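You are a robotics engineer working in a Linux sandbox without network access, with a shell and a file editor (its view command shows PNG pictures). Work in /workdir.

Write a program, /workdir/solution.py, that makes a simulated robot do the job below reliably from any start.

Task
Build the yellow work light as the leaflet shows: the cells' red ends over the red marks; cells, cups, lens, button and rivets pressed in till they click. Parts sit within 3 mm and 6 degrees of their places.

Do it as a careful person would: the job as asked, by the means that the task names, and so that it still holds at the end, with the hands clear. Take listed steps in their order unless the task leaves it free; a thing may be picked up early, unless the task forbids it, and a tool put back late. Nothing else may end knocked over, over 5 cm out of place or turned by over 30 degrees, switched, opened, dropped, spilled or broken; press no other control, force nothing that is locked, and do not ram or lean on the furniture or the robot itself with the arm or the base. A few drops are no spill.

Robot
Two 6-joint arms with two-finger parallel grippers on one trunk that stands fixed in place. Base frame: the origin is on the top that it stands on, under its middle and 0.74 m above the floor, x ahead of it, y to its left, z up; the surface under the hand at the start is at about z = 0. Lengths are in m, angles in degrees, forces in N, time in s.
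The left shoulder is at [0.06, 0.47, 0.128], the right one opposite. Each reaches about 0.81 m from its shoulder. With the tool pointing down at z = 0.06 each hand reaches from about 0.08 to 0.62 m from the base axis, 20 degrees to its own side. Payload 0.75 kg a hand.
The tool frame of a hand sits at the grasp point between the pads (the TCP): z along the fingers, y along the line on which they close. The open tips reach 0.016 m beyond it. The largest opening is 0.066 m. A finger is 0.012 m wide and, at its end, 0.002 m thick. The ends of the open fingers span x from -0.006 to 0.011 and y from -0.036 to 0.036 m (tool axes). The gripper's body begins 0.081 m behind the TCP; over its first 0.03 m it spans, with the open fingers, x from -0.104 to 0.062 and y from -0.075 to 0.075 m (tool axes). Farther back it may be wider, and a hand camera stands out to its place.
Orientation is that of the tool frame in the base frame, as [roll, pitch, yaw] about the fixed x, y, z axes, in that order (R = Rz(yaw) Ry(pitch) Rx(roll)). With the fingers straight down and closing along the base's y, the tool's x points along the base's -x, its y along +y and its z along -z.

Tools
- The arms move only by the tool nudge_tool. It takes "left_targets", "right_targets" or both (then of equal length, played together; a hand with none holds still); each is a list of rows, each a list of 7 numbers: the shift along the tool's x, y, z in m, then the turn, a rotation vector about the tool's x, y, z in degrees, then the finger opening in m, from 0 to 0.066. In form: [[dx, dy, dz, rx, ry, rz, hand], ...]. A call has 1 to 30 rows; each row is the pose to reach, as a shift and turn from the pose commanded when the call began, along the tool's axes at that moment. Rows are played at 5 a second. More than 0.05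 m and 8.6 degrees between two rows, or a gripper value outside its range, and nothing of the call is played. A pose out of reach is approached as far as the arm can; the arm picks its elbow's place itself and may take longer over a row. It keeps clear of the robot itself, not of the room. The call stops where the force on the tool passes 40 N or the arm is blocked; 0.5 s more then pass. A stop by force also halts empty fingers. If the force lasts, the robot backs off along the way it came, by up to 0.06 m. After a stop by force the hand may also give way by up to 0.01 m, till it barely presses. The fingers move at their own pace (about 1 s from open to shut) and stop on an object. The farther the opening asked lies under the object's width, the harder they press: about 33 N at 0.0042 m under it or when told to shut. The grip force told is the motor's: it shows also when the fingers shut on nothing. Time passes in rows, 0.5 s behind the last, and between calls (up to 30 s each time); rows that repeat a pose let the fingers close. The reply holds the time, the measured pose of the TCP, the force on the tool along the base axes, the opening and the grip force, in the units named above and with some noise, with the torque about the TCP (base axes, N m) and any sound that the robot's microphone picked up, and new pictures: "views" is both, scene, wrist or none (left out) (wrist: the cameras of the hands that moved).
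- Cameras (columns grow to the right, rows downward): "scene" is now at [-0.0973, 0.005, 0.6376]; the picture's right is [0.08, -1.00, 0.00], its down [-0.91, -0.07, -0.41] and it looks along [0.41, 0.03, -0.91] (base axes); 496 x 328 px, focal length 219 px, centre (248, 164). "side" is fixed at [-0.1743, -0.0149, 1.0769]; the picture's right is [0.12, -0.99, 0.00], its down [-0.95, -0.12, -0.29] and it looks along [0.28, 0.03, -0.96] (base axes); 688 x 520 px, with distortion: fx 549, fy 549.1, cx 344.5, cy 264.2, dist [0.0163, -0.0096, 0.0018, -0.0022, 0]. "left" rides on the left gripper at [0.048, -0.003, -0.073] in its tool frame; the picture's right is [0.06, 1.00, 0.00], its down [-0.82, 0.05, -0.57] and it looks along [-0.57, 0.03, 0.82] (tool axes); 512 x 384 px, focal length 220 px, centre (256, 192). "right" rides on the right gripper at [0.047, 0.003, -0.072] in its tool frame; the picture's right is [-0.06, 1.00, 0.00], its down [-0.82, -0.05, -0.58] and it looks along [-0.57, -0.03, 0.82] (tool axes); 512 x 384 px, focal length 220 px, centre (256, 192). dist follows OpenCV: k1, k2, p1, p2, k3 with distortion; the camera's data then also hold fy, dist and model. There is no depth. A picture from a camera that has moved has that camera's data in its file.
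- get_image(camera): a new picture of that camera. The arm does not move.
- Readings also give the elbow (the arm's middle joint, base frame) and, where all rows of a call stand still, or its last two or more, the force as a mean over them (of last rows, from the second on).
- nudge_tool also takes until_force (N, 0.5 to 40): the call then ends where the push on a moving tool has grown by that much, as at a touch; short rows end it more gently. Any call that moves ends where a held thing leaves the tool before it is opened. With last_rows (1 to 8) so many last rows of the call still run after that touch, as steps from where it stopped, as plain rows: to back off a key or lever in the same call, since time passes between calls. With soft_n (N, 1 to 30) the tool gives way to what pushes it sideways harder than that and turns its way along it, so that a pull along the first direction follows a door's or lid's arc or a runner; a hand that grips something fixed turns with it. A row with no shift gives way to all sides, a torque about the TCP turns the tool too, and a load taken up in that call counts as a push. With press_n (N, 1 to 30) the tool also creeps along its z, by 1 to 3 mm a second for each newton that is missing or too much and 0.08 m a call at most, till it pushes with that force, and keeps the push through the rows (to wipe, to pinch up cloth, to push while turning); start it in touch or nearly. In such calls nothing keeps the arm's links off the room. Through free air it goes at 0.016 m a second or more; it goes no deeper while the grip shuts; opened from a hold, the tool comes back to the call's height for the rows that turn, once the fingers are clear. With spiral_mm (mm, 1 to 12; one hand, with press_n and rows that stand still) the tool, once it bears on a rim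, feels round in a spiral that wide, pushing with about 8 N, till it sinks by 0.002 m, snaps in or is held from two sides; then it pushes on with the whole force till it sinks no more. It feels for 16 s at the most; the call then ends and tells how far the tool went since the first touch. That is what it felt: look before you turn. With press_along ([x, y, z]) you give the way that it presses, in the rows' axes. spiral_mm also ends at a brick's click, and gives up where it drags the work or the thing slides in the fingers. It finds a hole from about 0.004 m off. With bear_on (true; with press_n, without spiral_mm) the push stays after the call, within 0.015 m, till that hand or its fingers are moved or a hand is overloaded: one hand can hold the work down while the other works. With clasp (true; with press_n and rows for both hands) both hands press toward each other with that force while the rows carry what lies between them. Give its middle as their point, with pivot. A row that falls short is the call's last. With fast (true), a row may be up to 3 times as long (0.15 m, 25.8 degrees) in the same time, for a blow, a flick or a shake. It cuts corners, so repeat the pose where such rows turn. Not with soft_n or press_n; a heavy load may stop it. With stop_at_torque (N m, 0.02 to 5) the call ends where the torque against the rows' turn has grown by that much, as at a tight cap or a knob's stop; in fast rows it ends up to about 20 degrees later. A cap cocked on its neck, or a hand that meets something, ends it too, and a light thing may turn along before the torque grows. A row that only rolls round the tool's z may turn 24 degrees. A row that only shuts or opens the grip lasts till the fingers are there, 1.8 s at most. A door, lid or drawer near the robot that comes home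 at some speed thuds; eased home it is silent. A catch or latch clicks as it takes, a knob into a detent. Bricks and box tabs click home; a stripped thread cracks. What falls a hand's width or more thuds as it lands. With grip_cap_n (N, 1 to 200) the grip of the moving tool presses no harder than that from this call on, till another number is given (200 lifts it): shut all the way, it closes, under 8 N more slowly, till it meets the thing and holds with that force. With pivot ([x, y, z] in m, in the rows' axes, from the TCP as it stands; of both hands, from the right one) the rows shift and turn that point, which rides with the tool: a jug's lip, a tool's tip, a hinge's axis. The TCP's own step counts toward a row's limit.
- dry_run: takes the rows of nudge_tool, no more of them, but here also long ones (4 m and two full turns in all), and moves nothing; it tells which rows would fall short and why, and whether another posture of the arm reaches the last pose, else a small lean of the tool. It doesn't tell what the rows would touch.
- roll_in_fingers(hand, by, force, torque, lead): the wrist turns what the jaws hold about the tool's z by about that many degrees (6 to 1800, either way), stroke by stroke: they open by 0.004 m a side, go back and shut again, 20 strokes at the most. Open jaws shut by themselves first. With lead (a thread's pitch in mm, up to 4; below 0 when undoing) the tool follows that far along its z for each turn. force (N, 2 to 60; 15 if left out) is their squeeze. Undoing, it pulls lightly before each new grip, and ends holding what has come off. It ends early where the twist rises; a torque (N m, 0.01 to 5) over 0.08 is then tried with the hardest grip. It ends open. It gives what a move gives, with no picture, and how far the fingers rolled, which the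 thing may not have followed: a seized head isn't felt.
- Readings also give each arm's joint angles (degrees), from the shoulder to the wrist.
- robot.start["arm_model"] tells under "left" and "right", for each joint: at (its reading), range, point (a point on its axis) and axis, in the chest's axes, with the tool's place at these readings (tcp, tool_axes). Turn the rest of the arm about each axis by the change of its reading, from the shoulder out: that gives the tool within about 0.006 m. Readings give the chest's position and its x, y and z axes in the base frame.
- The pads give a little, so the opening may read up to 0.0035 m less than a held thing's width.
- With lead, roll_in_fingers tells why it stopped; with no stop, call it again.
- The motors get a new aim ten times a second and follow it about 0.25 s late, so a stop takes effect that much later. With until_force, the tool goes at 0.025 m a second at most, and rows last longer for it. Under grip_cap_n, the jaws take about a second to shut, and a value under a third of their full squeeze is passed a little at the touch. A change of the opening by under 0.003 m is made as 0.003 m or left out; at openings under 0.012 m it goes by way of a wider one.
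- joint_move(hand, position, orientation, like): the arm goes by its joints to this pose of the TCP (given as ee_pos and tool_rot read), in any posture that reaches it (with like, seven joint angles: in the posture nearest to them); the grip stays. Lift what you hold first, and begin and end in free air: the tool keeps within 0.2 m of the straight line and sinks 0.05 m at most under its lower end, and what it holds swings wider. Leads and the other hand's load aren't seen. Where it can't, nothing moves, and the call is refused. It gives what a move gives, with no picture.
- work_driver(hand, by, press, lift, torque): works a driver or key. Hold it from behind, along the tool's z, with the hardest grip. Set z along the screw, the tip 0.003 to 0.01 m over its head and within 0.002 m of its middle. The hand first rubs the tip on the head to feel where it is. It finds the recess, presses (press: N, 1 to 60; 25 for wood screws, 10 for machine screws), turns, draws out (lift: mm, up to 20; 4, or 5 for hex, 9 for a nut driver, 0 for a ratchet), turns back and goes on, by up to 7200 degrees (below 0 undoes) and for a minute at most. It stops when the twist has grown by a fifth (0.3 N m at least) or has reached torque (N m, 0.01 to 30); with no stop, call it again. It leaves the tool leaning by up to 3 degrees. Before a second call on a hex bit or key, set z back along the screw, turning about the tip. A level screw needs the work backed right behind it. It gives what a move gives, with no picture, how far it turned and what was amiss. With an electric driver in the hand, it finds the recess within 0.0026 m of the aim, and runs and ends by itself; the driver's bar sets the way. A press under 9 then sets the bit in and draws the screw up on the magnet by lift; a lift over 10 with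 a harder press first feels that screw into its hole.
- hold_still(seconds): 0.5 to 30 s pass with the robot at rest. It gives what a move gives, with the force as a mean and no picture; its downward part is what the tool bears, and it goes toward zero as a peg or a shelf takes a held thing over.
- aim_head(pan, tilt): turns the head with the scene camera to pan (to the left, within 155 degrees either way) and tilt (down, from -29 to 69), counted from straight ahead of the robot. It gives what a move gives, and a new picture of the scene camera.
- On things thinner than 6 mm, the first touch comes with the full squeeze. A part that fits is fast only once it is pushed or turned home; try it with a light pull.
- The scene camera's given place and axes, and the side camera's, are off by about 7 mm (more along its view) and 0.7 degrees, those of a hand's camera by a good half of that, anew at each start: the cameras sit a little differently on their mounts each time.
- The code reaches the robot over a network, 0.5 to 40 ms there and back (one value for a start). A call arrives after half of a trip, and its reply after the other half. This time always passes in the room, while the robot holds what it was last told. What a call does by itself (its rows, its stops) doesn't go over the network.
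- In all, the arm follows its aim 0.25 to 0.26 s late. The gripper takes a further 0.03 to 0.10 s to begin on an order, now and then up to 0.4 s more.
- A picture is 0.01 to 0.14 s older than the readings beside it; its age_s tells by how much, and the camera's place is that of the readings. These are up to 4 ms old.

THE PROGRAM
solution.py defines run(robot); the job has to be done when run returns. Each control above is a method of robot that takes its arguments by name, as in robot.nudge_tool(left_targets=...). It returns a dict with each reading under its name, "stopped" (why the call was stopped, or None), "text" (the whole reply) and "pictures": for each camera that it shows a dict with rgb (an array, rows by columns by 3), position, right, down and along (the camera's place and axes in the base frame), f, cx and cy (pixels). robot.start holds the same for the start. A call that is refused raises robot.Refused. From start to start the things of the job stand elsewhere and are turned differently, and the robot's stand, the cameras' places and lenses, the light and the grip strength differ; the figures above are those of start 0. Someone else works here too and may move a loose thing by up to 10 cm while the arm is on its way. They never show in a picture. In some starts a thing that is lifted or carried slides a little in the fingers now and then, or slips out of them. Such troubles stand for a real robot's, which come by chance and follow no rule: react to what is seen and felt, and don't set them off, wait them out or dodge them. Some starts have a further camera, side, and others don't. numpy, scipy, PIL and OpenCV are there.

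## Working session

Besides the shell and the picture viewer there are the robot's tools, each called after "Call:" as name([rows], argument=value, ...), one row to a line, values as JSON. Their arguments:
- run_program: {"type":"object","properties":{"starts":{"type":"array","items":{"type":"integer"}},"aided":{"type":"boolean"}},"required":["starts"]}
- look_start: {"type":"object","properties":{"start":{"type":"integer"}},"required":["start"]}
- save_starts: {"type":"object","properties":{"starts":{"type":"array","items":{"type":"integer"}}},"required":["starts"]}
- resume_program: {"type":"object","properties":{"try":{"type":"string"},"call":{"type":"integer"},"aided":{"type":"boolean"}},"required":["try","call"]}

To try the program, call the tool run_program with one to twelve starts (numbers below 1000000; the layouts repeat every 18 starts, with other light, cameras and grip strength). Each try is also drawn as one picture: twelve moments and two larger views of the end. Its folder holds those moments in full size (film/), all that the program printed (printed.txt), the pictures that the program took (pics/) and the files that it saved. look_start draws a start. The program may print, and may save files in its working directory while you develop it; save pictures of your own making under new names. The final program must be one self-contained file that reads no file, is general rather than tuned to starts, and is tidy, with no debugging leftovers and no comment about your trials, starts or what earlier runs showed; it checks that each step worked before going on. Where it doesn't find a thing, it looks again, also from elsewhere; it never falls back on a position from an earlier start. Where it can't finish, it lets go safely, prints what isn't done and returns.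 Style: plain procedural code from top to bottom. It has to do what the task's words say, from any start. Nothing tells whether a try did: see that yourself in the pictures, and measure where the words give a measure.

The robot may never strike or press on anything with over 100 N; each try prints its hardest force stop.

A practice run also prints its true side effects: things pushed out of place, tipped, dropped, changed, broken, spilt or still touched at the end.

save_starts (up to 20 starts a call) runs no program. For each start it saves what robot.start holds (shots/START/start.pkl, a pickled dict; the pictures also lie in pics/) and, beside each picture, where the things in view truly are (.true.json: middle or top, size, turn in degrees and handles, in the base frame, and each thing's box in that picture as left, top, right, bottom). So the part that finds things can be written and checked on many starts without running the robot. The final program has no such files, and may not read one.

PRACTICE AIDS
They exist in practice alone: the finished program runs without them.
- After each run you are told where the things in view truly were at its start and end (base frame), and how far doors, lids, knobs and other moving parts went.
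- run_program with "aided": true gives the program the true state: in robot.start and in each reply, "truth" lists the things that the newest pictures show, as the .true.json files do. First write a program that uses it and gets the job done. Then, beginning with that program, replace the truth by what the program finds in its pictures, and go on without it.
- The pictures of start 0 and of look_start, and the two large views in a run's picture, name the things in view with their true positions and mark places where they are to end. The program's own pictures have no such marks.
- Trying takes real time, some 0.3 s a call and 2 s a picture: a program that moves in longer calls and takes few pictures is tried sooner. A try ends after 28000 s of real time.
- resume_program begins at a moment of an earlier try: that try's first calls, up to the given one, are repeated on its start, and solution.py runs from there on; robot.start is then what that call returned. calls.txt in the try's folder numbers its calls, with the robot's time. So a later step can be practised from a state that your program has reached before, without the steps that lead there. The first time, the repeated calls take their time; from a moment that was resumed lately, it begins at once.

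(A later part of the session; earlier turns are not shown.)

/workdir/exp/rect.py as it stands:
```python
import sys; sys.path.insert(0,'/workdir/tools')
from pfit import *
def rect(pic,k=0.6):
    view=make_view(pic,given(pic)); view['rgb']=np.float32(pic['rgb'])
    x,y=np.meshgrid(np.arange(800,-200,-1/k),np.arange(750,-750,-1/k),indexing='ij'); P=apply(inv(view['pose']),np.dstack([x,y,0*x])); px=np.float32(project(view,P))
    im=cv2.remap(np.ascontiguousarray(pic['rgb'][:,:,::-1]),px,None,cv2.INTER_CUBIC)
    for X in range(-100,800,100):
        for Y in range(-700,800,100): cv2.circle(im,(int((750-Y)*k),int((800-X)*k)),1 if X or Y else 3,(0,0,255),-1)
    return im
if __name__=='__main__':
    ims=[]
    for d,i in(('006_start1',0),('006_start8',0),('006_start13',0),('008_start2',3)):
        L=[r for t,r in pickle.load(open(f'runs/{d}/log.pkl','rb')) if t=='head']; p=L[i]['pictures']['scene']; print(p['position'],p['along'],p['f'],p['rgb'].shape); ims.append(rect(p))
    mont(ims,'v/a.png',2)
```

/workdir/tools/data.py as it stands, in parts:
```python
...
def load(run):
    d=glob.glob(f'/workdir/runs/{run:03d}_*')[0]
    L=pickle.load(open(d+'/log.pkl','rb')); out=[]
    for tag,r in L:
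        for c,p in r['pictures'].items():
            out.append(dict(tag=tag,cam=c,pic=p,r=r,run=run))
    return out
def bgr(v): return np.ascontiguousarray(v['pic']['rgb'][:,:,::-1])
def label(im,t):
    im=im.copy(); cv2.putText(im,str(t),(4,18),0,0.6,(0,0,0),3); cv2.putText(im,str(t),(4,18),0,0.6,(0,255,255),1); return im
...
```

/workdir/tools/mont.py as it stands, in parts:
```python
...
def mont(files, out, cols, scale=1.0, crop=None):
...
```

```bash
cd /workdir; cat src/40_arms.py src/50_survey.py exp/f_survey.py
```

```text
# ---------------------------------------------------------------------------------------------
# The arms
# ---------------------------------------------------------------------------------------------

SHOULDERS = {"left": np.array([60, 470, 128.1]), "right": np.array([60, -470, 128.1])}
UPPER_ARM, ELBOW_OFFSET, FOREARM, WRIST_TO_TCP = 300.0, 59.55, 300.0, 199.8
LOWEST = np.array([-170, -95, 30, -165, 12, -168])
HIGHEST = np.array([170, 66, 172, 165, 120, 168])

# A joint comes to rest short of its aim: by LAG after a move down, and within SLACK of that after
# any other. Under load it yields by GIVE degrees for each N m.
LAG = np.array([0.0, 0.45, 0.35, 0.1, -0.2, 0.0])
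SLACK = np.array([0.45, 1.6, 0.9, 0.5, 0.6, 0.5])
GIVE = 1 / np.array([3.0, 5.8, 6.0, 1.4, 1.4, 0.7])


def forward(hand, q):
    """The tool's pose for the angles of waist, shoulder, elbow, forearm, wrist and hand."""
    return (shift(*SHOULDERS[hand]) @ turn(z=q[0]) @ turn(y=q[1]) @ shift(ELBOW_OFFSET, 0, UPPER_ARM) @ turn(y=q[2])
            @ shift(z=FOREARM) @ turn(z=q[3]) @ turn(y=q[4]) @ turn(z=q[5]) @ shift(z=WRIST_TO_TCP))


def inverse(hand, pose):
    wrist = pose[:3, 3] - WRIST_TO_TCP * pose[:3, 2] - SHOULDERS[hand]
    upper, bend = np.hypot(UPPER_ARM, ELBOW_OFFSET), np.arctan2(ELBOW_OFFSET, UPPER_ARM)
    knee = np.arccos(np.clip((wrist @ wrist - upper ** 2 - FOREARM ** 2) / (2 * upper * FOREARM), -1, 1))
    shoulder = (np.arctan2(np.hypot(*wrist[:2]), wrist[2]) - bend
                - np.arctan2(FOREARM * np.sin(knee), upper + FOREARM * np.cos(knee)))
    arm = np.array([heading(wrist), shoulder / RAD, (knee + bend) / RAD])
    rest = (turn(z=arm[0]) @ turn(y=arm[1] + arm[2])).T @ pose
    return np.r_[arm, heading(rest[:2, 2]), np.arccos(np.clip(rest[2, 2], -1, 1)) / RAD, heading(rest[2, :2] * (-1, 1))]


def joints_for(arm, pose):
    """The motors' angles that truly bring the tool to a pose."""
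    return inverse(arm["hand"], pose) - arm["offsets"]


def in_range(q, margin=0.0):
    return bool(np.all(q > LOWEST + margin) and np.all(q < HIGHEST - margin))


def tool(arm):
    return forward(arm["hand"], arm["joints"] + arm["offsets"])


def read_pose(reply, hand):
    pose = shift(*np.array(reply[hand + "_ee_pos"]) * 1000)
    pose[:3, :3] = Rotation.from_euler("xyz", reply[hand + "_tool_rot"], degrees=True).as_matrix()
    return pose


def given_pose(picture):
    pose = shift(*np.array(picture["position"]) * 1000)
    pose[:3, :3] = Rotation.from_matrix(np.array([picture["right"], picture["down"], picture["along"]]).T).as_matrix()
    return pose


def take_readings(job, reply):
    for hand, arm in job["arms"].items():
        arm["joints"] = inverse(hand, read_pose(reply, hand))
        arm["opening"] = reply[hand + "_opening"] * 1000
        arm["force"] = np.array(reply.get(hand + "_mean force", reply[hand + "_force"]))
    return reply


def rows_for(arm, aims):
    start = forward(arm["hand"], arm["aim"])
    steps = [step_between(start, forward(arm["hand"], aim)) for aim in aims]
    return {arm["hand"] + "_targets": [[*(step[:3] / 1000).tolist(), *step[3:].tolist(), arm["grip"] / 1000] for step in steps]}


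def play(job, arm, aims, **options):
    """Sends the arm through aims for its joints, one to a row, till the last or till it is stopped."""
    for part in np.array_split(np.array(aims), -(-len(aims) // 22)):
        reply = take_readings(job, job["robot"].nudge_tool(**rows_for(arm, part), **options))
        arm["aim"] = arm["joints"] if reply["stopped"] else part[-1]
        if reply["stopped"]:
            break
    return reply


def glide(hand, way, easing=0.4, pace=1.0):
    """Spaces rows along a way of joint angles, so that the arm starts and ends gently."""
    way = np.vstack([np.linspace(a, b, int(abs(b - a).max() / 4) + 2)[:-1] for a, b in zip(way, way[1:])] + [way[-1]])
    poses = [forward(hand, q) for q in way]
    steps = np.array([step_between(a, b) for a, b in zip(poses, poses[1:])])
    lengths = np.r_[0, np.cumsum(np.maximum(np.linalg.norm(steps[:, :3], axis=1) / 44, np.linalg.norm(steps[:, 3:], axis=1) / 7.6))]
    marks = [0.0]
    while len(marks) == 1 or marks[-1] < lengths[-1]:
        marks.append(marks[-1] + min(pace, 0.4 + marks[-1], easing * (lengths[-1] - marks[-1] + easing / 8)))
    return list(np.array([np.interp(marks[1:], lengths, joint) for joint in way.T]).T)
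# ---------------------------------------------------------------------------------------------
# Searching the whole table
# ---------------------------------------------------------------------------------------------

CELL, MAP_HEIGHT = 2.0, 8.0
MAP = np.stack(np.meshgrid(np.arange(-90, 690, CELL), np.arange(-560, 620, CELL), [MAP_HEIGHT], indexing="ij"), -1)[:, :, 0]

# What to look for, from large to small: length, width, the height at which it shows, and the
# least match that counts.
FOOTPRINTS = {
    "back": (210, 60, 10, 0.4), "front": (214, 70, 17, 0.35), "stand": (180, 80, 6, 0.4), "strip": (144, 48, 8, 0.4),
    "lens": (142, 37, 8, 0.3), "cell": (65, 18, 9, 0.3), "button": (17, 17, 9, 0.2), "switch": (36, 36, 6, 0.15),
    "cup": (31, 31, 11, 0.2), "rivet": (13, 13, 6, 0.12),
}


def ramp(values, low, high):
    return np.clip((values - low) / (high - low), 0, 1)


def hide(view, points):
    """Leaves out of a picture what lies within the outline of these points."""
    local = apply(inv(view["pose"]), points)
    if local[:, 2].min() > 20:
        cv2.fillConvexPoly(view["open"], cv2.convexHull(np.int32(np.clip(project(view, local), -5000, 5000))), 0)


def table_maps(view):
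    """The table as seen from straight above: where it is in sight, and how much each spot looks like each thing."""
    local = apply(inv(view["pose"]), MAP)
    pixels = project(view, local)
    sight = np.float32((local[..., 2] > 50) & (local[..., 2] < 5.5 * view["f"]) & (sample(view["open"], pixels) > 0.99))
    features = sample(view["features"], pixels)
    for spread in (0.09, 0.05):
        mat = sight * np.exp(-((features / np.float32([4 * spread, spread, spread])) ** 2).sum(axis=2))
        features -= cv2.blur(features * mat[..., None], (51, 51)) / (cv2.blur(mat, (51, 51))[..., None] + 0.01)
    bright, warm, green = features.transpose(2, 0, 1)
    coloured = np.maximum(ramp(warm, 0.35, 0.6), ramp(abs(green), 0.08, 0.18))
    other = np.maximum(np.maximum(ramp(warm, 0.025, 0.09), ramp(abs(bright - 0.05), 0.15, 0.4)), coloured)
    plain = other * (1 - coloured)
    square = np.ones((11, 11))
    seen = np.zeros_like(sight)
    bare = cv2.findNonZero(cv2.morphologyEx(np.uint8(sight * (other < 0.5)), cv2.MORPH_OPEN, square))
    if bare is not None:
        cv2.fillConvexPoly(seen, cv2.convexHull(bare), 1)
    seen = cv2.erode(seen, np.ones((5, 5))) * sight
    maps = {
        "leaflet": other * sight, "mat": (1 - other) * sight,
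        "back": ramp(warm, 0.4, 0.7),
        "front": ramp(-bright, 0.35, 0.6),
        "stand": plain * ramp(-bright, -0.2, -0.05) * ramp(bright, -0.7, -0.5),
        "strip": plain * ramp(bright + warm, -0.1, 0.7),
        "lens": plain * ramp(bright, -0.1, 0.02),
        "cell": np.maximum(ramp(green, 0.08, 0.2) * ramp(bright, -0.7, -0.5), ramp(warm, 0.4, 0.7) * ramp(-green, 0.05, 0.15)),
        "button": ramp(warm, 0.35, 1.0),
        "switch": np.maximum(ramp(green, 0.05, 0.15), ramp(-bright, 0.3, 0.6)),
        "cup": plain * ramp(cv2.morphologyEx(bright, cv2.MORPH_GRADIENT, square), 0.1, 0.5),
        "rivet": (1 - coloured) * ramp(warm, 0.0, 0.08) * ramp(cv2.morphologyEx(bright, cv2.MORPH_TOPHAT, square), 0.03, 0.3) * ramp(bright, -0.05, 0.15),
    }
    return seen, {kind: np.float32(image) for kind, image in maps.items()}


def patch(along, across, length, width):
    """Which spots lie on a footprint: a round one if it is as long as wide."""
    if length == width:
        return np.float32(np.hypot(along, across) <= length / 2)
    return np.float32((abs(along) <= length / 2) & (abs(across) <= width / 2))


def best_match(images, kernels):
    """The best place on the map for one kernel to each image; the kernels are keyed by their heading."""
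    best = (-np.inf, None, None)
    for yaw, pair in kernels.items():
        scores = sum(cv2.filter2D(image, -1, kernel, borderType=cv2.BORDER_CONSTANT) for image, kernel in zip(images, pair))
        if scores.max() > best[0]:
            best = (scores.max(), MAP.reshape(-1, 3)[scores.argmax()], yaw)
    return best


def kernel_axes(size, yaw):
    x, y = np.meshgrid(*[np.arange(-(size // 4), size // 4 + 1) * CELL] * 2, indexing="ij")
    return x * np.cos(yaw * RAD) + y * np.sin(yaw * RAD), y * np.cos(yaw * RAD) - x * np.sin(yaw * RAD)


def on_level(view, point, height):
    """The point of that height which the camera sees in line with this one."""
    eye = view["pose"][:3, 3]
    return eye + (point - eye) * (height - eye[2]) / (point[2] - eye[2])


def find_leaflet(view):
    """The middle of the leaflet's foot, with x pointing away from the robot."""
    _, maps = table_maps(view)
    kernels = {}
    for yaw in np.arange(-15, 15.1, 1.5):
        along, across = kernel_axes(500, yaw)
        sheet, before = patch(along - 6, across, 12, 420), patch(along + 6, across, 12, 420)
        beside = patch(along - 6, abs(across) - 226, 12, 26)
        kernels[yaw] = (sheet / sheet.sum(), 0.7 * before / before.sum() + 0.3 * beside / beside.sum())
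    score, point, yaw = best_match((maps["leaflet"], maps["mat"]), kernels)
    return flat(*on_level(view, point, 0)[:2], yaw) if score > 1.35 else None


def find_things(view, wanted):
    """The kinds and rough poses of up to so many things of each kind."""
    seen, maps = table_maps(view)
    free, stand, found = seen.copy(), np.zeros_like(seen), []
    for kind, (length, width, height, least) in FOOTPRINTS.items():
        kernels = {}
        for yaw in range(0, 180, 6) if length > width else (0,):
            along, across = kernel_axes(length + 40, yaw)
            inside = patch(along, across, length, width)
            ring = patch(along, across, length + 20, width + 20) - patch(along, across, length + 4, width + 4)
            kernels[yaw] = (inside / inside.sum(), -0.7 * ring / ring.sum())
        for _ in range(wanted.get(kind, 0)):
            usable = free if kind in ("cell", "button", "switch", "rivet") else free * (1 - stand)
            score, point, yaw = best_match((maps[kind] * usable, np.maximum(maps[kind] * usable, 0.4 * (1 - seen))), kernels)
            if score < least:
                break
            found.append((kind, flat(*on_level(view, point, height)[:2], yaw), score))
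            along, across, _ = apply(inv(flat(*point[:2], yaw)), MAP).transpose(2, 0, 1)
            cover = patch(along, across, length + 12, width + 12)
            stand, free = (cover, free) if kind == "stand" else (stand, free * (1 - cover))
    return found
import sys; sys.path.insert(0,'/workdir/exp'); sys.path.insert(0,'/workdir/tools')
from rect import *
exec(open('src/40_arms.py').read()); exec(open('src/50_survey.py').read())
NAMES={'back':'light back','front':'light front','strip':'strip','lens':'lens','cell':'cell','button':'button','switch':'switch','cup':'cup','rivet':'rivet'}
WANT=dict(back=1,front=1,stand=1,strip=1,lens=1,cell=2,button=1,switch=1,cup=4,rivet=4)
def cube(c,r): return np.array([[i,j,k] for i in(-1,1) for j in(-1,1) for k in(-1,1)])*r+c
def one(d,k,show):
    L=pickle.load(open(d+'/log.pkl','rb')); r=L[k][1]; p=r['pictures']['scene']; view=make_view(p,given(p)); t0=time.time()
    leaf=find_leaflet(view)
    if leaf is not None:
        hide(view,apply(leaf,[[-3,-214,0],[-3,214,0],[150,214,270],[150,-214,270],[195,214,0],[195,-214,0]]))
        hide(view,apply(leaf,[[185,-750,0],[185,750,0],[400,750,0],[400,-750,0]]))
    hide(view,np.vstack([cube([0,0,5],[55,55,5]),cube([-150,0,400],[25,25,1])]))
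    for h in SHOULDERS:
        S=SHOULDERS[h]; a=np.arange(12)*30*RAD; E=np.array(r[h+'_elbow'])*1000; T=read_pose(r,h); W=apply(T,[0,0,-200])
        hide(view,np.vstack([np.c_[S[0]+108*np.cos(a),S[1]+108*np.sin(a),0*a+z] for z in(0,20)]+[cube(S,35),cube(S-[120,0,90],45)]))
        hide(view,np.vstack([cube(S,30),cube(E,30)])); hide(view,np.vstack([cube(W,40),cube(E,40)])); hide(view,apply(T,cube([-20,0,-90],[85,80,110])))
    found=find_things(view,WANT); dt=time.time()-t0
    tr=truth(int(d.split('start')[1])%18); errs=[]; txt=''
    for kind,pose,sc in found:
        if kind=='stand': errs.append((kind,sc,None)); continue
        c=np.array([t['centre'][:2] for t in tr if NAMES[kind] in t['name']])*1000; e=pose[:2,3]-c; e=e[np.linalg.norm(e,axis=1).argmin()]; errs.append((kind,sc,e))
    bias=np.median([e for _,_,e in errs if e is not None],0)
    bad=[f'{k}:{s:.2f}:{np.linalg.norm(e-bias):.0f}' for k,s,e in errs if e is not None and np.linalg.norm(e-bias)>17]
    miss={k:n-sum(f[0]==k for f in found) for k,n in WANT.items() if n!=sum(f[0]==k for f in found)}
    print(d[-3:],k,'bias',bias.round(),'bad',bad,'miss',miss,'min',' '.join(f"{k[:3]}{min([s for kk,s,e in errs if kk==k] or [0]):.2f}" for k in WANT),'leaf',None if leaf is None else np.r_[leaf[:2,3]-bias,heading(leaf[:,0])].round(),f'{dt:.1f}s')
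    im=rect(dict(p,rgb=np.uint8(p['rgb']*(0.6+0.4*view['open'][...,None]))),0.42)[:380]
    for kind,pose,sc in found:
        l,w=FOOTPRINTS[kind][:2]; P=apply(pose,[[l/2,w/2,0],[-l/2,w/2,0],[-l/2,-w/2,0],[l/2,-w/2,0]]); q=np.int32(np.c_[750-P[:,1],800-P[:,0]]*.42); cv2.polylines(im,[q],True,(0,0,255),1); cv2.putText(im,kind[:2],tuple(map(int,q.max(0))),0,0.4,(0,0,0),1)
    return label(im,d[-3:])
if __name__=='__main__':
    ims=[one(d,k,0) for d in sorted(glob.glob(sys.argv[1] if len(sys.argv)>1 else 'runs/01[01]_*')) for k in(map(int,sys.argv[2].split(',')) if len(sys.argv)>2 else (1,))]
    mont(ims[:9],'v/a.png',3)
    if ims[9:]: mont(ims[9:18],'v/b.png',3)
```

```bash
cd /workdir; cat tools/dev.py tools/pfit.py tools/data.py tools/truth.py tools/mont.py tools/mk.sh exp/rect.py exp/f_arm.py exp/e7.py
```

```text
import sys,glob,time
sys.path.insert(0,'/workdir/tools')
for _f in('10_geom','20_shapes','25_parts','30_vision','35_fingers'): exec(open(f'/workdir/src/{_f}.py').read())
from data import *
from mont import mont
np.set_printoptions(precision=2,suppress=True,linewidth=200)
def given(p):
    T=np.eye(4); T[:3,:3]=Rotation.from_matrix(np.array([p['right'],p['down'],p['along']]).T).as_matrix(); T[:3,3]=np.array(p['position'])*1000; return T
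def toolpose(r,h):
    T=np.eye(4); T[:3,:3]=Rotation.from_euler('xyz',r[h+'_tool_rot'],degrees=True).as_matrix(); T[:3,3]=np.array(r[h+'_ee_pos'])*1000; return T
def draw(view,res,s=2,box=None,txt=''):
    im=np.clip(view['rgb'][:,:,::-1]*(0.6+0.4*view['open'][:,:,None]),0,255).astype(np.uint8); im=cv2.resize(im,None,fx=s,fy=s,interpolation=cv2.INTER_CUBIC)
    for r in res if isinstance(res,list) else [res]:
        if 'lines' not in r: continue
        px=project(view,apply(inv(view['pose'])@r['pose'],r['lines']['edges'][:,:3]))
        for p,w,lw in zip(px,r['weight'],r['lines']['weight']):
            cv2.circle(im,tuple(int(v) for v in (p+.5)*s*16-8),14,(0,255,0) if w>0.2*lw else (255,0,255),-1,cv2.LINE_AA,4)
    if box is not None: im=im[int(box[1]*s):int(box[3]*s),int(box[0]*s):int(box[2]*s)]
    return label(im,txt)
def dark_mask(view):
    d=(view['features'][:,:,0]<-0.7)&(abs(view['features'][:,:,1]-0.25)<0.35); d[:120]=0
    n,lab=cv2.connectedComponents(d.astype(np.uint8)); m=np.isin(lab,[k for k in set(lab[-1])|set(lab[200:,0])|set(lab[200:,-1]) if k])
    view['open']=1-cv2.dilate(m.astype(np.uint8),np.ones((7,7))).astype(np.float32)

def nominal(h):
    side=1 if h=='left' else -1
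    T=np.eye(4); r=unit(np.array([side*0.0595,0.998,0])); a=unit(np.array([-0.574,side*0.0343,0.818])); T[:3,:3]=Rotation.from_matrix(np.array([r,np.cross(a,r),a]).T).as_matrix(); T[:3,3]=47.5,-3*side,-72.5; return T
_M={}
def mount_of(run,h):
    if (run,h) not in _M:
        v=[v for v in load(run) if v['cam']==h][0]; _M[run,h]=fit_mount(v['pic'],nominal(h),v['r'][h+'_opening']*1000)[1]
    return _M[run,h]
def hview(v):
    h=v['cam']; M=mount_of(v['run'],h); view=make_view(v['pic'],toolpose(v['r'],h)@M); hide_fingers(view,M,v['r'][h+'_opening']*1000); return view
from dev import *
from scipy.spatial import cKDTree
from truth import truth
def tpose(t):
    return flat(t['centre'][0]*1000,t['centre'][1]*1000,t['yaw'])
def wview(v,mask=True):
    return hview(v)
def _old(v,mask):
    view=make_view(v['pic'],given(v['pic']))
    if mask: dark_mask(view)
    return view
def lock(view,solid,pose,radius=40,yaws=(0,),scales=(0,),spread=(10,10,8,3,3,5)):
    best=None
    for y in yaws:
      for dz in scales:
        s,p=slide(view,solid,shift(z=dz)@pose@turn(z=y),radius)
        r=refine(view,solid,p,belief(p,spread),reaches=(6,4,3,2.5,2,2))
        if best is None or r['count']>best['count']: best=r
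    return best
def pfit(fn,P,free,items,sig=None,its=5,spread=(10,10,10,3,3,5),verbose=True):
    """items: list of dict(view,pose,prior)"""
    P=dict(P); P0=dict(P); sig=sig or {}
    for it in range(its):
        solid=fn(P); pert=[fn(dict(P,**{k:P[k]+0.01})) for k in free]
        H=np.diag([1/sig.get(k,3.0)**2 for k in free]); g=H@np.array([P0[k]-P[k] for k in free]); rs=[]
        for I in items:
            view=I['view']; r=refine(view,solid,I['pose'],I['prior'],reaches=(4,3,2.5,2) if it<2 else (2.5,2)); I['pose']=r['pose']; I['res']=r
            if 'lines' not in r: continue
            l0=outline(view,solid,r['pose']); seen=inv(view['pose'])@r['pose']
            px,nm,_=image_normals(view,seen,l0['edges']); off,sure=find_edges(view,l0,px,nm,4 if it<3 else 2.5)
            w=l0['weight']*sure/(1+(off/(2.0 if it<3 else 0.8))**2)**2
            A=edge_slopes(view,seen,l0['edges'][:,:3],nm); B=np.zeros((len(px),len(free)))
            for j,s in enumerate(pert):
                l1=outline(view,s,r['pose']); d,i=cKDTree(l1['edges']).query(l0['edges'])
                B[:,j]=np.where(d<0.05,((project(view,apply(seen,l1['edges'][i,:3]))-px)*nm).sum(1)/0.01,0)
            AA=A.T@(A*w[:,None])+I['prior'][1]; AB=A.T@(B*w[:,None]); Ar=A.T@(w*off)+I['prior'][1]@step_between(r['pose'],I['prior'][0])
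            H+=B.T@(B*w[:,None])-AB.T@np.linalg.solve(AA,AB); g+=B.T@(w*off)-AB.T@np.linalg.solve(AA,Ar)
            rs.append((r['score'],np.sqrt((w*off**2).sum()/w.sum())))
        d=np.linalg.solve(H,g)
        for k,x in zip(free,d): P[k]+=x
        if verbose: print(it,'score,rms',np.mean(rs,0),'maxstep',abs(d).max().round(2))
    sd=np.sqrt(np.diag(np.linalg.inv(H)))*0.4
    print(', '.join(f'{k}={P[k]:.2f}±{s:.2f}' for k,s in zip(free,sd)))
    return P
def crop(I,size=400,res=None,txt=''):
    view=I['view']; r=res or I['res']
    if 'lines' not in r: return np.zeros((size,size,3),np.uint8)
    px=project(view,apply(inv(view['pose'])@r['pose'],r['lines']['edges'][:,:3])); lo,hi=px.min(0)-8,px.max(0)+8
    s=size/max(hi-lo); lo=np.maximum(lo,0)
    im=draw(view,r,s,(*lo,*hi),f"{txt} {r['score']:.2f}")
    return im[:size,:size]
def colours(items,solid):
    out={}
    for I in items:
        r=I['res']; view=I['view']
        if 'lines' not in r: continue
        px,nm,_=image_normals(view,inv(view['pose'])@r['pose'],r['lines']['edges'])
        for key,s in(('inner',-2.5),('outer',2.5)):
            f=sample(view['features'],px+s*nm); o=sample(view['open'],px+s*nm)>0.99
            for k in set(r['lines'][key]): out.setdefault(SURFACES[k],[]).append(f[(r['lines'][key]==k)&o])
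    for k,v in out.items():
        v=np.vstack(v)
        if len(v)<5: continue
        q=np.percentile(v,[10,50,90],axis=0); print(f'{k:8s} n={len(v):5d} med',q[1],'p10',q[0],'p90',q[2])
from types import SimpleNamespace as N
def pack(ims,out,width=1600):
    ims=[np.rot90(i) if i.shape[0]>1.3*i.shape[1] else i for i in ims]; x=y=h=0; M=np.zeros((4000,width,3),np.uint8)
    for i in ims:
        if x+i.shape[1]>width: x=0; y+=h; h=0
        M[y:y+i.shape[0],x:x+i.shape[1]]=i[:,:width]; x+=i.shape[1]; h=max(h,i.shape[0])
    cv2.imwrite(out,M[:y+h])
def gather(fn,P,name,sets,near=None,post=np.eye(4),yaws=(-3,0,3),radius=40,spread=(20,20,20,5,5,5)):
    items=[]
    for run,ids,st in sets:
        V=load(run)
        for i in ids:
            view=wview(V[i]); best=None
            for t in [t for t in truth(st) if name in t['name']]:
                p=apply(inv(view['pose']),np.array(t['centre'])*1000); px=project(view,p)
                if p[2]<30 or not(0<px[0]<512 and 0<px[1]<384): continue
                r=lock(view,fn(P),tpose(t)@post,radius,yaws,(-8,0,8))
                if best is None or r['count']>best['count']: best=r
            if best: items.append(dict(view=view,pose=best['pose'],prior=belief(best['pose'],spread),res=best))
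    return items
import pickle,glob,numpy as np,cv2
def load(run):
    d=glob.glob(f'/workdir/runs/{run:03d}_*')[0]
    L=pickle.load(open(d+'/log.pkl','rb')); out=[]
    for tag,r in L:
        for c,p in r['pictures'].items():
            out.append(dict(tag=tag,cam=c,pic=p,r=r,run=run))
    return out
def bgr(v): return np.ascontiguousarray(v['pic']['rgb'][:,:,::-1])
def label(im,t):
    im=im.copy(); cv2.putText(im,str(t),(4,18),0,0.6,(0,0,0),3); cv2.putText(im,str(t),(4,18),0,0.6,(0,255,255),1); return im
def grid(im,box,s,step=10):
    x0,y0,x1,y1=box; z=cv2.resize(im[y0:y1,x0:x1],None,fx=s,fy=s,interpolation=cv2.INTER_CUBIC)
    for x in range(-(-x0//step)*step,x1,step):
        X=int((x-x0)*s)
        cv2.line(z,(X,0),(X,8),(0,0,0),1)
        if x%(2*step)==0: cv2.putText(z,str(x),(X-12,22),0,0.4,(0,0,0),1)
        for y in range(-(-y0//step)*step,y1,step): cv2.circle(z,(X,int((y-y0)*s)),1,(255,0,255),-1)
    for y in range(-(-y0//step)*step,y1,step):
        Y=int((y-y0)*s); cv2.putText(z,str(y),(0,Y+4),0,0.4,(0,0,0),1)
    return z
import json,glob
def truth(s):
    out=[]
    for f in sorted(glob.glob(f'/workdir/shots/{s}/pics/*.true.json')):
        for t in json.load(open(f))['things']:
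            if not any(o['name']==t['name'] and o['centre']==t['centre'] for o in out): out.append(t)
    return sorted(out,key=lambda t:t['name'])
import sys, cv2, numpy as np
def mont(files, out, cols, scale=1.0, crop=None):
    ims=[]
    for f in files:
        im=cv2.imread(f) if isinstance(f,str) else f
        if crop: im=im[crop[1]:crop[3],crop[0]:crop[2]]
        im=cv2.resize(im,None,fx=scale,fy=scale,interpolation=cv2.INTER_CUBIC if scale>1 else cv2.INTER_AREA)
        ims.append(im)
    h=max(i.shape[0] for i in ims); w=max(i.shape[1] for i in ims)
    rows=(len(ims)+cols-1)//cols
    M=np.zeros((rows*h,cols*w,3),np.uint8)
    for k,i in enumerate(ims):
        M[k//cols*h:k//cols*h+i.shape[0],k%cols*w:k%cols*w+i.shape[1]]=i
    cv2.imwrite(out,M)
if __name__=='__main__':
    out,cols,scale=sys.argv[1],int(sys.argv[2]),float(sys.argv[3])
    a=sys.argv[4:]; crop=None
    if a[0].startswith('crop='): crop=[int(x) for x in a[0][5:].split(',')]; a=a[1:]
    mont(a,out,cols,scale,crop)
#!/bin/bash
cat "$@" > /workdir/solution.py
import sys; sys.path.insert(0,'/workdir/tools')
from pfit import *
def rect(pic,k=0.6):
    view=make_view(pic,given(pic)); view['rgb']=np.float32(pic['rgb'])
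    x,y=np.meshgrid(np.arange(800,-200,-1/k),np.arange(750,-750,-1/k),indexing='ij'); P=apply(inv(view['pose']),np.dstack([x,y,0*x])); px=np.float32(project(view,P))
    im=cv2.remap(np.ascontiguousarray(pic['rgb'][:,:,::-1]),px,None,cv2.INTER_CUBIC)
    for X in range(-100,800,100):
        for Y in range(-700,800,100): cv2.circle(im,(int((750-Y)*k),int((800-X)*k)),1 if X or Y else 3,(0,0,255),-1)
    return im
if __name__=='__main__':
    ims=[]
    for d,i in(('006_start1',0),('006_start8',0),('006_start13',0),('008_start2',3)):
        L=[r for t,r in pickle.load(open(f'runs/{d}/log.pkl','rb')) if t=='head']; p=L[i]['pictures']['scene']; print(p['position'],p['along'],p['f'],p['rgb'].shape); ims.append(rect(p))
    mont(ims,'v/a.png',2)
import sys; sys.path.insert(0,'/workdir/tools')
from pfit import *
import kin
from scipy.optimize import least_squares
def fkT(h,q):
    P,R=kin.fk(h,q); T=np.eye(4); T[:3,:3]=R; T[:3,3]=P*1000; return T
W=load(5); t=[t for t in truth(14) if 'back' in t['name']][0]; print(t['centre'],t['yaw'])
D=[]
for i in list(range(4,21))+list(range(28,33)):
    v=W[i]; h=v['cam']; view=hview(v); r=lock(view,SHAPES['back'],tpose(t),40,spread=(30,30,30,10,10,10)); T=toolpose(v['r'],h)
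    q=kin.ik(h,T[:3,3]/1000,T[:3,:3]); tau=kin.jac(h,q).T@np.r_[v['r'][h+'_force'],v['r'][h+'_torque']]
    D.append(dict(h=h,q=q,seen=inv(view['pose'])@r['pose'],C=r['certainty'],tau=tau,M=mount_of(5,h)))
def res(x,full=False):
    B=flat(*x[:3]); out=[];raw=[]
    for d in D:
        k=3+12*(d['h']=='right'); o=x[k:k+6]*RAD; M=stepped(d['M'],x[k+6:k+12])
        e=step_between(d['seen'],inv(fkT(d['h'],d['q']+o)@M)@B); raw.append(e)
        S=np.linalg.inv(d['C'])*0.3+np.diag([.2,.2,.2,.05,.05,.05])**2
        out.append(np.linalg.solve(np.linalg.cholesky(S),e))
    if full: return np.array(raw)
    return np.r_[np.concatenate(out),x[3:]/np.tile([3]*6+[.5]*3+[.3]*3,2),(x[:3]-[t['centre'][0]*1000,t['centre'][1]*1000,t['yaw']])/[1,1,.5]]
S=least_squares(res,np.r_[t['centre'][0]*1000,t['centre'][1]*1000,t['yaw'],np.zeros(24)]); print(S.x[:3]); print(S.x[3:].reshape(4,6))
for e,d in zip(res(S.x,True),D): print(d['h'][0],e,'q',(d['q']/RAD).round(),'tau',d['tau'])
import pickle
def run(robot):
    job={'robot':robot,'arms':{h:dict(hand=h,offsets=np.zeros(6),grip=66) for h in SHOULDERS}}; take_readings(job,robot.start); LOG=[('start',robot.start)]
    for h,arm in job['arms'].items():
        arm['aim']=arm['joints']
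        play(job,arm,glide(h,[arm['aim'],inverse(h,shift(290,SHOULDERS[h][1]*1.06,260)@turn(y=180))],0.7))
    for pan,tilt in((0,66),(20,60),(-20,60)):
        LOG.append(('head',robot.aim_head(pan=pan,tilt=tilt)))
    pickle.dump(LOG,open('log.pkl','wb'))
```

View /workdir/start0/pics/000_scene.png

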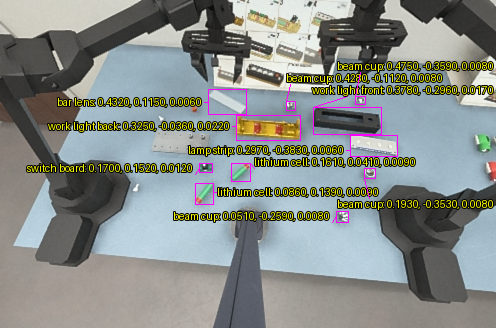

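```bash
cd /workdir; ls runs runs/003* runs/005* | head -100; ls v | head -80; cat shots/0/pics/*scene*.true.json | head -60
```

```text
runs:
002_start10
003_start0
004_start14
005_start14
006_start1
006_start13
006_start8
007_start2
007_start3
008_start2
009_start1
009_start4
010_start18
010_start19
010_start20
010_start21
010_start22
010_start23
010_start24
010_start25
010_start26
010_start27
010_start28
010_start29
011_start30
011_start31
011_start32
011_start33
011_start34
011_start35

runs/003_start0:
calls.txt
film
film.png
log.pkl
pics
printed.txt
solution.py

runs/005_start14:
calls.txt
film
film.png
log.pkl
pics
printed.txt
solution.py
a.png
b.png
c.png
d.png
{"time_s": 0.0, "things": [{"name": "work light back", "centre": [0.325, -0.036, 0.022], "size": [0.21, 0.056, 0.045], "yaw": -90.0, "tilt": 0, "foot_top_z": [0.0, 0.045], "box": [236, 115, 300, 140]}, {"name": "switch board", "centre": [0.17, 0.152, 0.012], "size": [0.028, 0.04, 0.024], "yaw": -168.0, "tilt": 0, "foot_top_z": [0.0, 0.024], "box": [199, 163, 212, 172]}, {"name": "lamp strip", "centre": [0.297, -0.383, 0.006], "size": [0.144, 0.048, 0.012], "yaw": 84.0, "tilt": 0, "foot_top_z": [0.0, 0.013], "box": [350, 135, 397, 156]}, {"name": "work light front", "centre": [0.378, -0.296, 0.017], "size": [0.21, 0.056, 0.034], "yaw": -93.0, "tilt": 0, "foot_top_z": [0.0, 0.034], "box": [313, 107, 381, 134]}, {"name": "lithium cell", "centre": [0.161, 0.041, 0.009], "size": [0.065, 0.018, 0.018], "yaw": -40.0, "tilt": 0, "foot_top_z": [0.0, 0.018], "box": [231, 163, 250, 181]}, {"name": "lithium cell", "centre": [0.086, 0.139, 0.009], "size": [0.065, 0.018, 0.018], "yaw": 151.0, "tilt": 0, "foot_top_z": [0.0, 0.018], "box": [195, 183, 213, 204]}, {"name": "beam cup", "centre": [0.428, -0.112, 0.008], "size":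 [0.03, 0.029, 0.016], "yaw": -114.0, "tilt": 0, "foot_top_z": [0.0, 0.016], "box": [286, 101, 295, 110]}, {"name": "beam cup", "centre": [0.475, -0.359, 0.008], "size": [0.03, 0.029, 0.016], "yaw": -175.0, "tilt": 0, "foot_top_z": [0.0, 0.016], "box": [355, 96, 365, 104]}, {"name": "beam cup", "centre": [0.193, -0.353, 0.008], "size": [0.03, 0.029, 0.016], "yaw": 179.0, "tilt": 0, "foot_top_z": [0.0, 0.016], "box": [364, 168, 375, 178]}, {"name": "beam cup", "centre": [0.051, -0.259, 0.008], "size": [0.03, 0.029, 0.016], "yaw": -10.0, "tilt": 0, "foot_top_z": [0.0, 0.016], "box": [336, 211, 348, 222]}, {"name": "bar lens", "centre": [0.432, 0.115, 0.006], "size": [0.142, 0.036, 0.011], "yaw": 61.0, "tilt": 0, "foot_top_z": [0.0, 0.011], "box": [208, 89, 246, 114]}, {"name": "rubber button", "centre": [0.384, 0.225, 0.009], "size": [0.016, 0.016, 0.018], "yaw": 130.0, "tilt": 0, "foot_top_z": [0.0, 0.018]}, {"name": "push rivet", "centre": [0.086, 0.344, 0.006], "size": [0.012, 0.012, 0.023], "yaw": 54.0, "tilt": 90, "foot_top_z": [0.0, 0.012]}, {"name": "push rivet", "centre": [0.336, 0.332, 0.006], "size": [0.012, 0.012, 0.023], "yaw": -4.0, "tilt": 90, "foot_top_z": [0.0, 0.012]}, {"name": "push rivet", "centre": [0.316, 0.141, 0.006], "size": [0.012, 0.012, 0.023], "yaw": -116.0, "tilt": 90, "foot_top_z": [-0.003, 0.015]}, {"name": "push rivet", "centre": [0.329, 0.151, 0.006], "size": [0.012, 0.012, 0.023], "yaw": 24.0, "tilt": 90, "foot_top_z": [-0.002, 0.014]}]}
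```

```bash
cd /workdir; python3 - <<'E'
import sys; sys.path.insert(0,'tools')
from data import *; from mont import mont
V=load(3); print([(i,v['tag'],v['cam']) for i,v in enumerate(V)])
V5=load(5); print([(i,v['tag'],v['cam']) for i,v in enumerate(V5)])
E
```

```text
[(0, 'start', 'scene'), (1, 'start', 'right'), (2, 'start', 'left'), (3, 'start', 'side'), (4, 'leaf', 'left'), (5, 'leaf', 'left'), (6, 'leaf', 'left'), (7, 'leaf', 'left'), (8, 'leaf', 'left'), (9, 'leaf', 'left'), (10, 'look', 'left'), (11, 'look', 'left'), (12, 'look', 'left'), (13, 'look', 'left'), (14, 'look', 'left'), (15, 'look', 'left'), (16, 'look', 'left'), (17, 'look', 'left'), (18, 'look', 'left'), (19, 'look', 'left'), (20, 'look', 'left'), (21, 'look', 'left'), (22, 'look', 'left'), (23, 'look', 'left'), (24, 'look', 'left'), (25, 'look', 'left'), (26, 'look', 'left'), (27, 'look', 'right'), (28, 'look', 'right'), (29, 'look', 'right'), (30, 'look', 'right'), (31, 'look', 'right'), (32, 'look', 'right'), (33, 'look', 'right'), (34, 'look', 'right'), (35, 'look', 'right'), (36, 'look', 'right')]
[(0, 'start', 'scene'), (1, 'start', 'right'), (2, 'start', 'left'), (3, 'start', 'side'), (4, 'back', 'left'), (5, 'back', 'left'), (6, 'back', 'left'), (7, 'back', 'left'), (8, 'back', 'left'), (9, 'back', 'left'), (10, 'back', 'left'), (11, 'back', 'left'), (12, 'back', 'left'), (13, 'back', 'left'), (14, 'back', 'left'), (15, 'back', 'left'), (16, 'back', 'left'), (17, 'back', 'left'), (18, 'back', 'left'), (19, 'back', 'left'), (20, 'back', 'left'), (21, 'fing', 'left'), (22, 'fing', 'left'), (23, 'fing', 'left'), (24, 'fing', 'left'), (25, 'fing', 'left'), (26, 'plate', 'left'), (27, 'plate', 'left'), (28, 'back', 'right'), (29, 'back', 'right'), (30, 'back', 'right'), (31, 'back', 'right'), (32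, 'back', 'right'), (33, 'switch', 'right'), (34, 'switch', 'right'), (35, 'switch', 'right'), (36, 'switch', 'right'), (37, 'lens', 'right'), (38, 'lens', 'right'), (39, 'lens', 'right'), (40, 'lens', 'right'), (41, 'lens', 'right'), (42, 'front', 'right'), (43, 'front', 'right'), (44, 'front', 'right'), (45, 'front', 'right'), (46, 'front', 'right'), (47, 'fing', 'right'), (48, 'fing', 'right'), (49, 'fing', 'right'), (50, 'fing', 'right'), (51, 'fing', 'right')]
```

```bash
cd /workdir; python3 - <<'E'
import sys; sys.path.insert(0,'tools')
from data import *; from mont import mont
V=load(3); V5=load(5)
mont([label(bgr(v),f"{v['run']}:{i}") for v,i in [(V[i],i) for i in (5,7,12,16,18,20,22,28,32)]+[(V5[i],i) for i in (6,34,44)]],'v/a.png',3)
E
```

```text
(no output)
```

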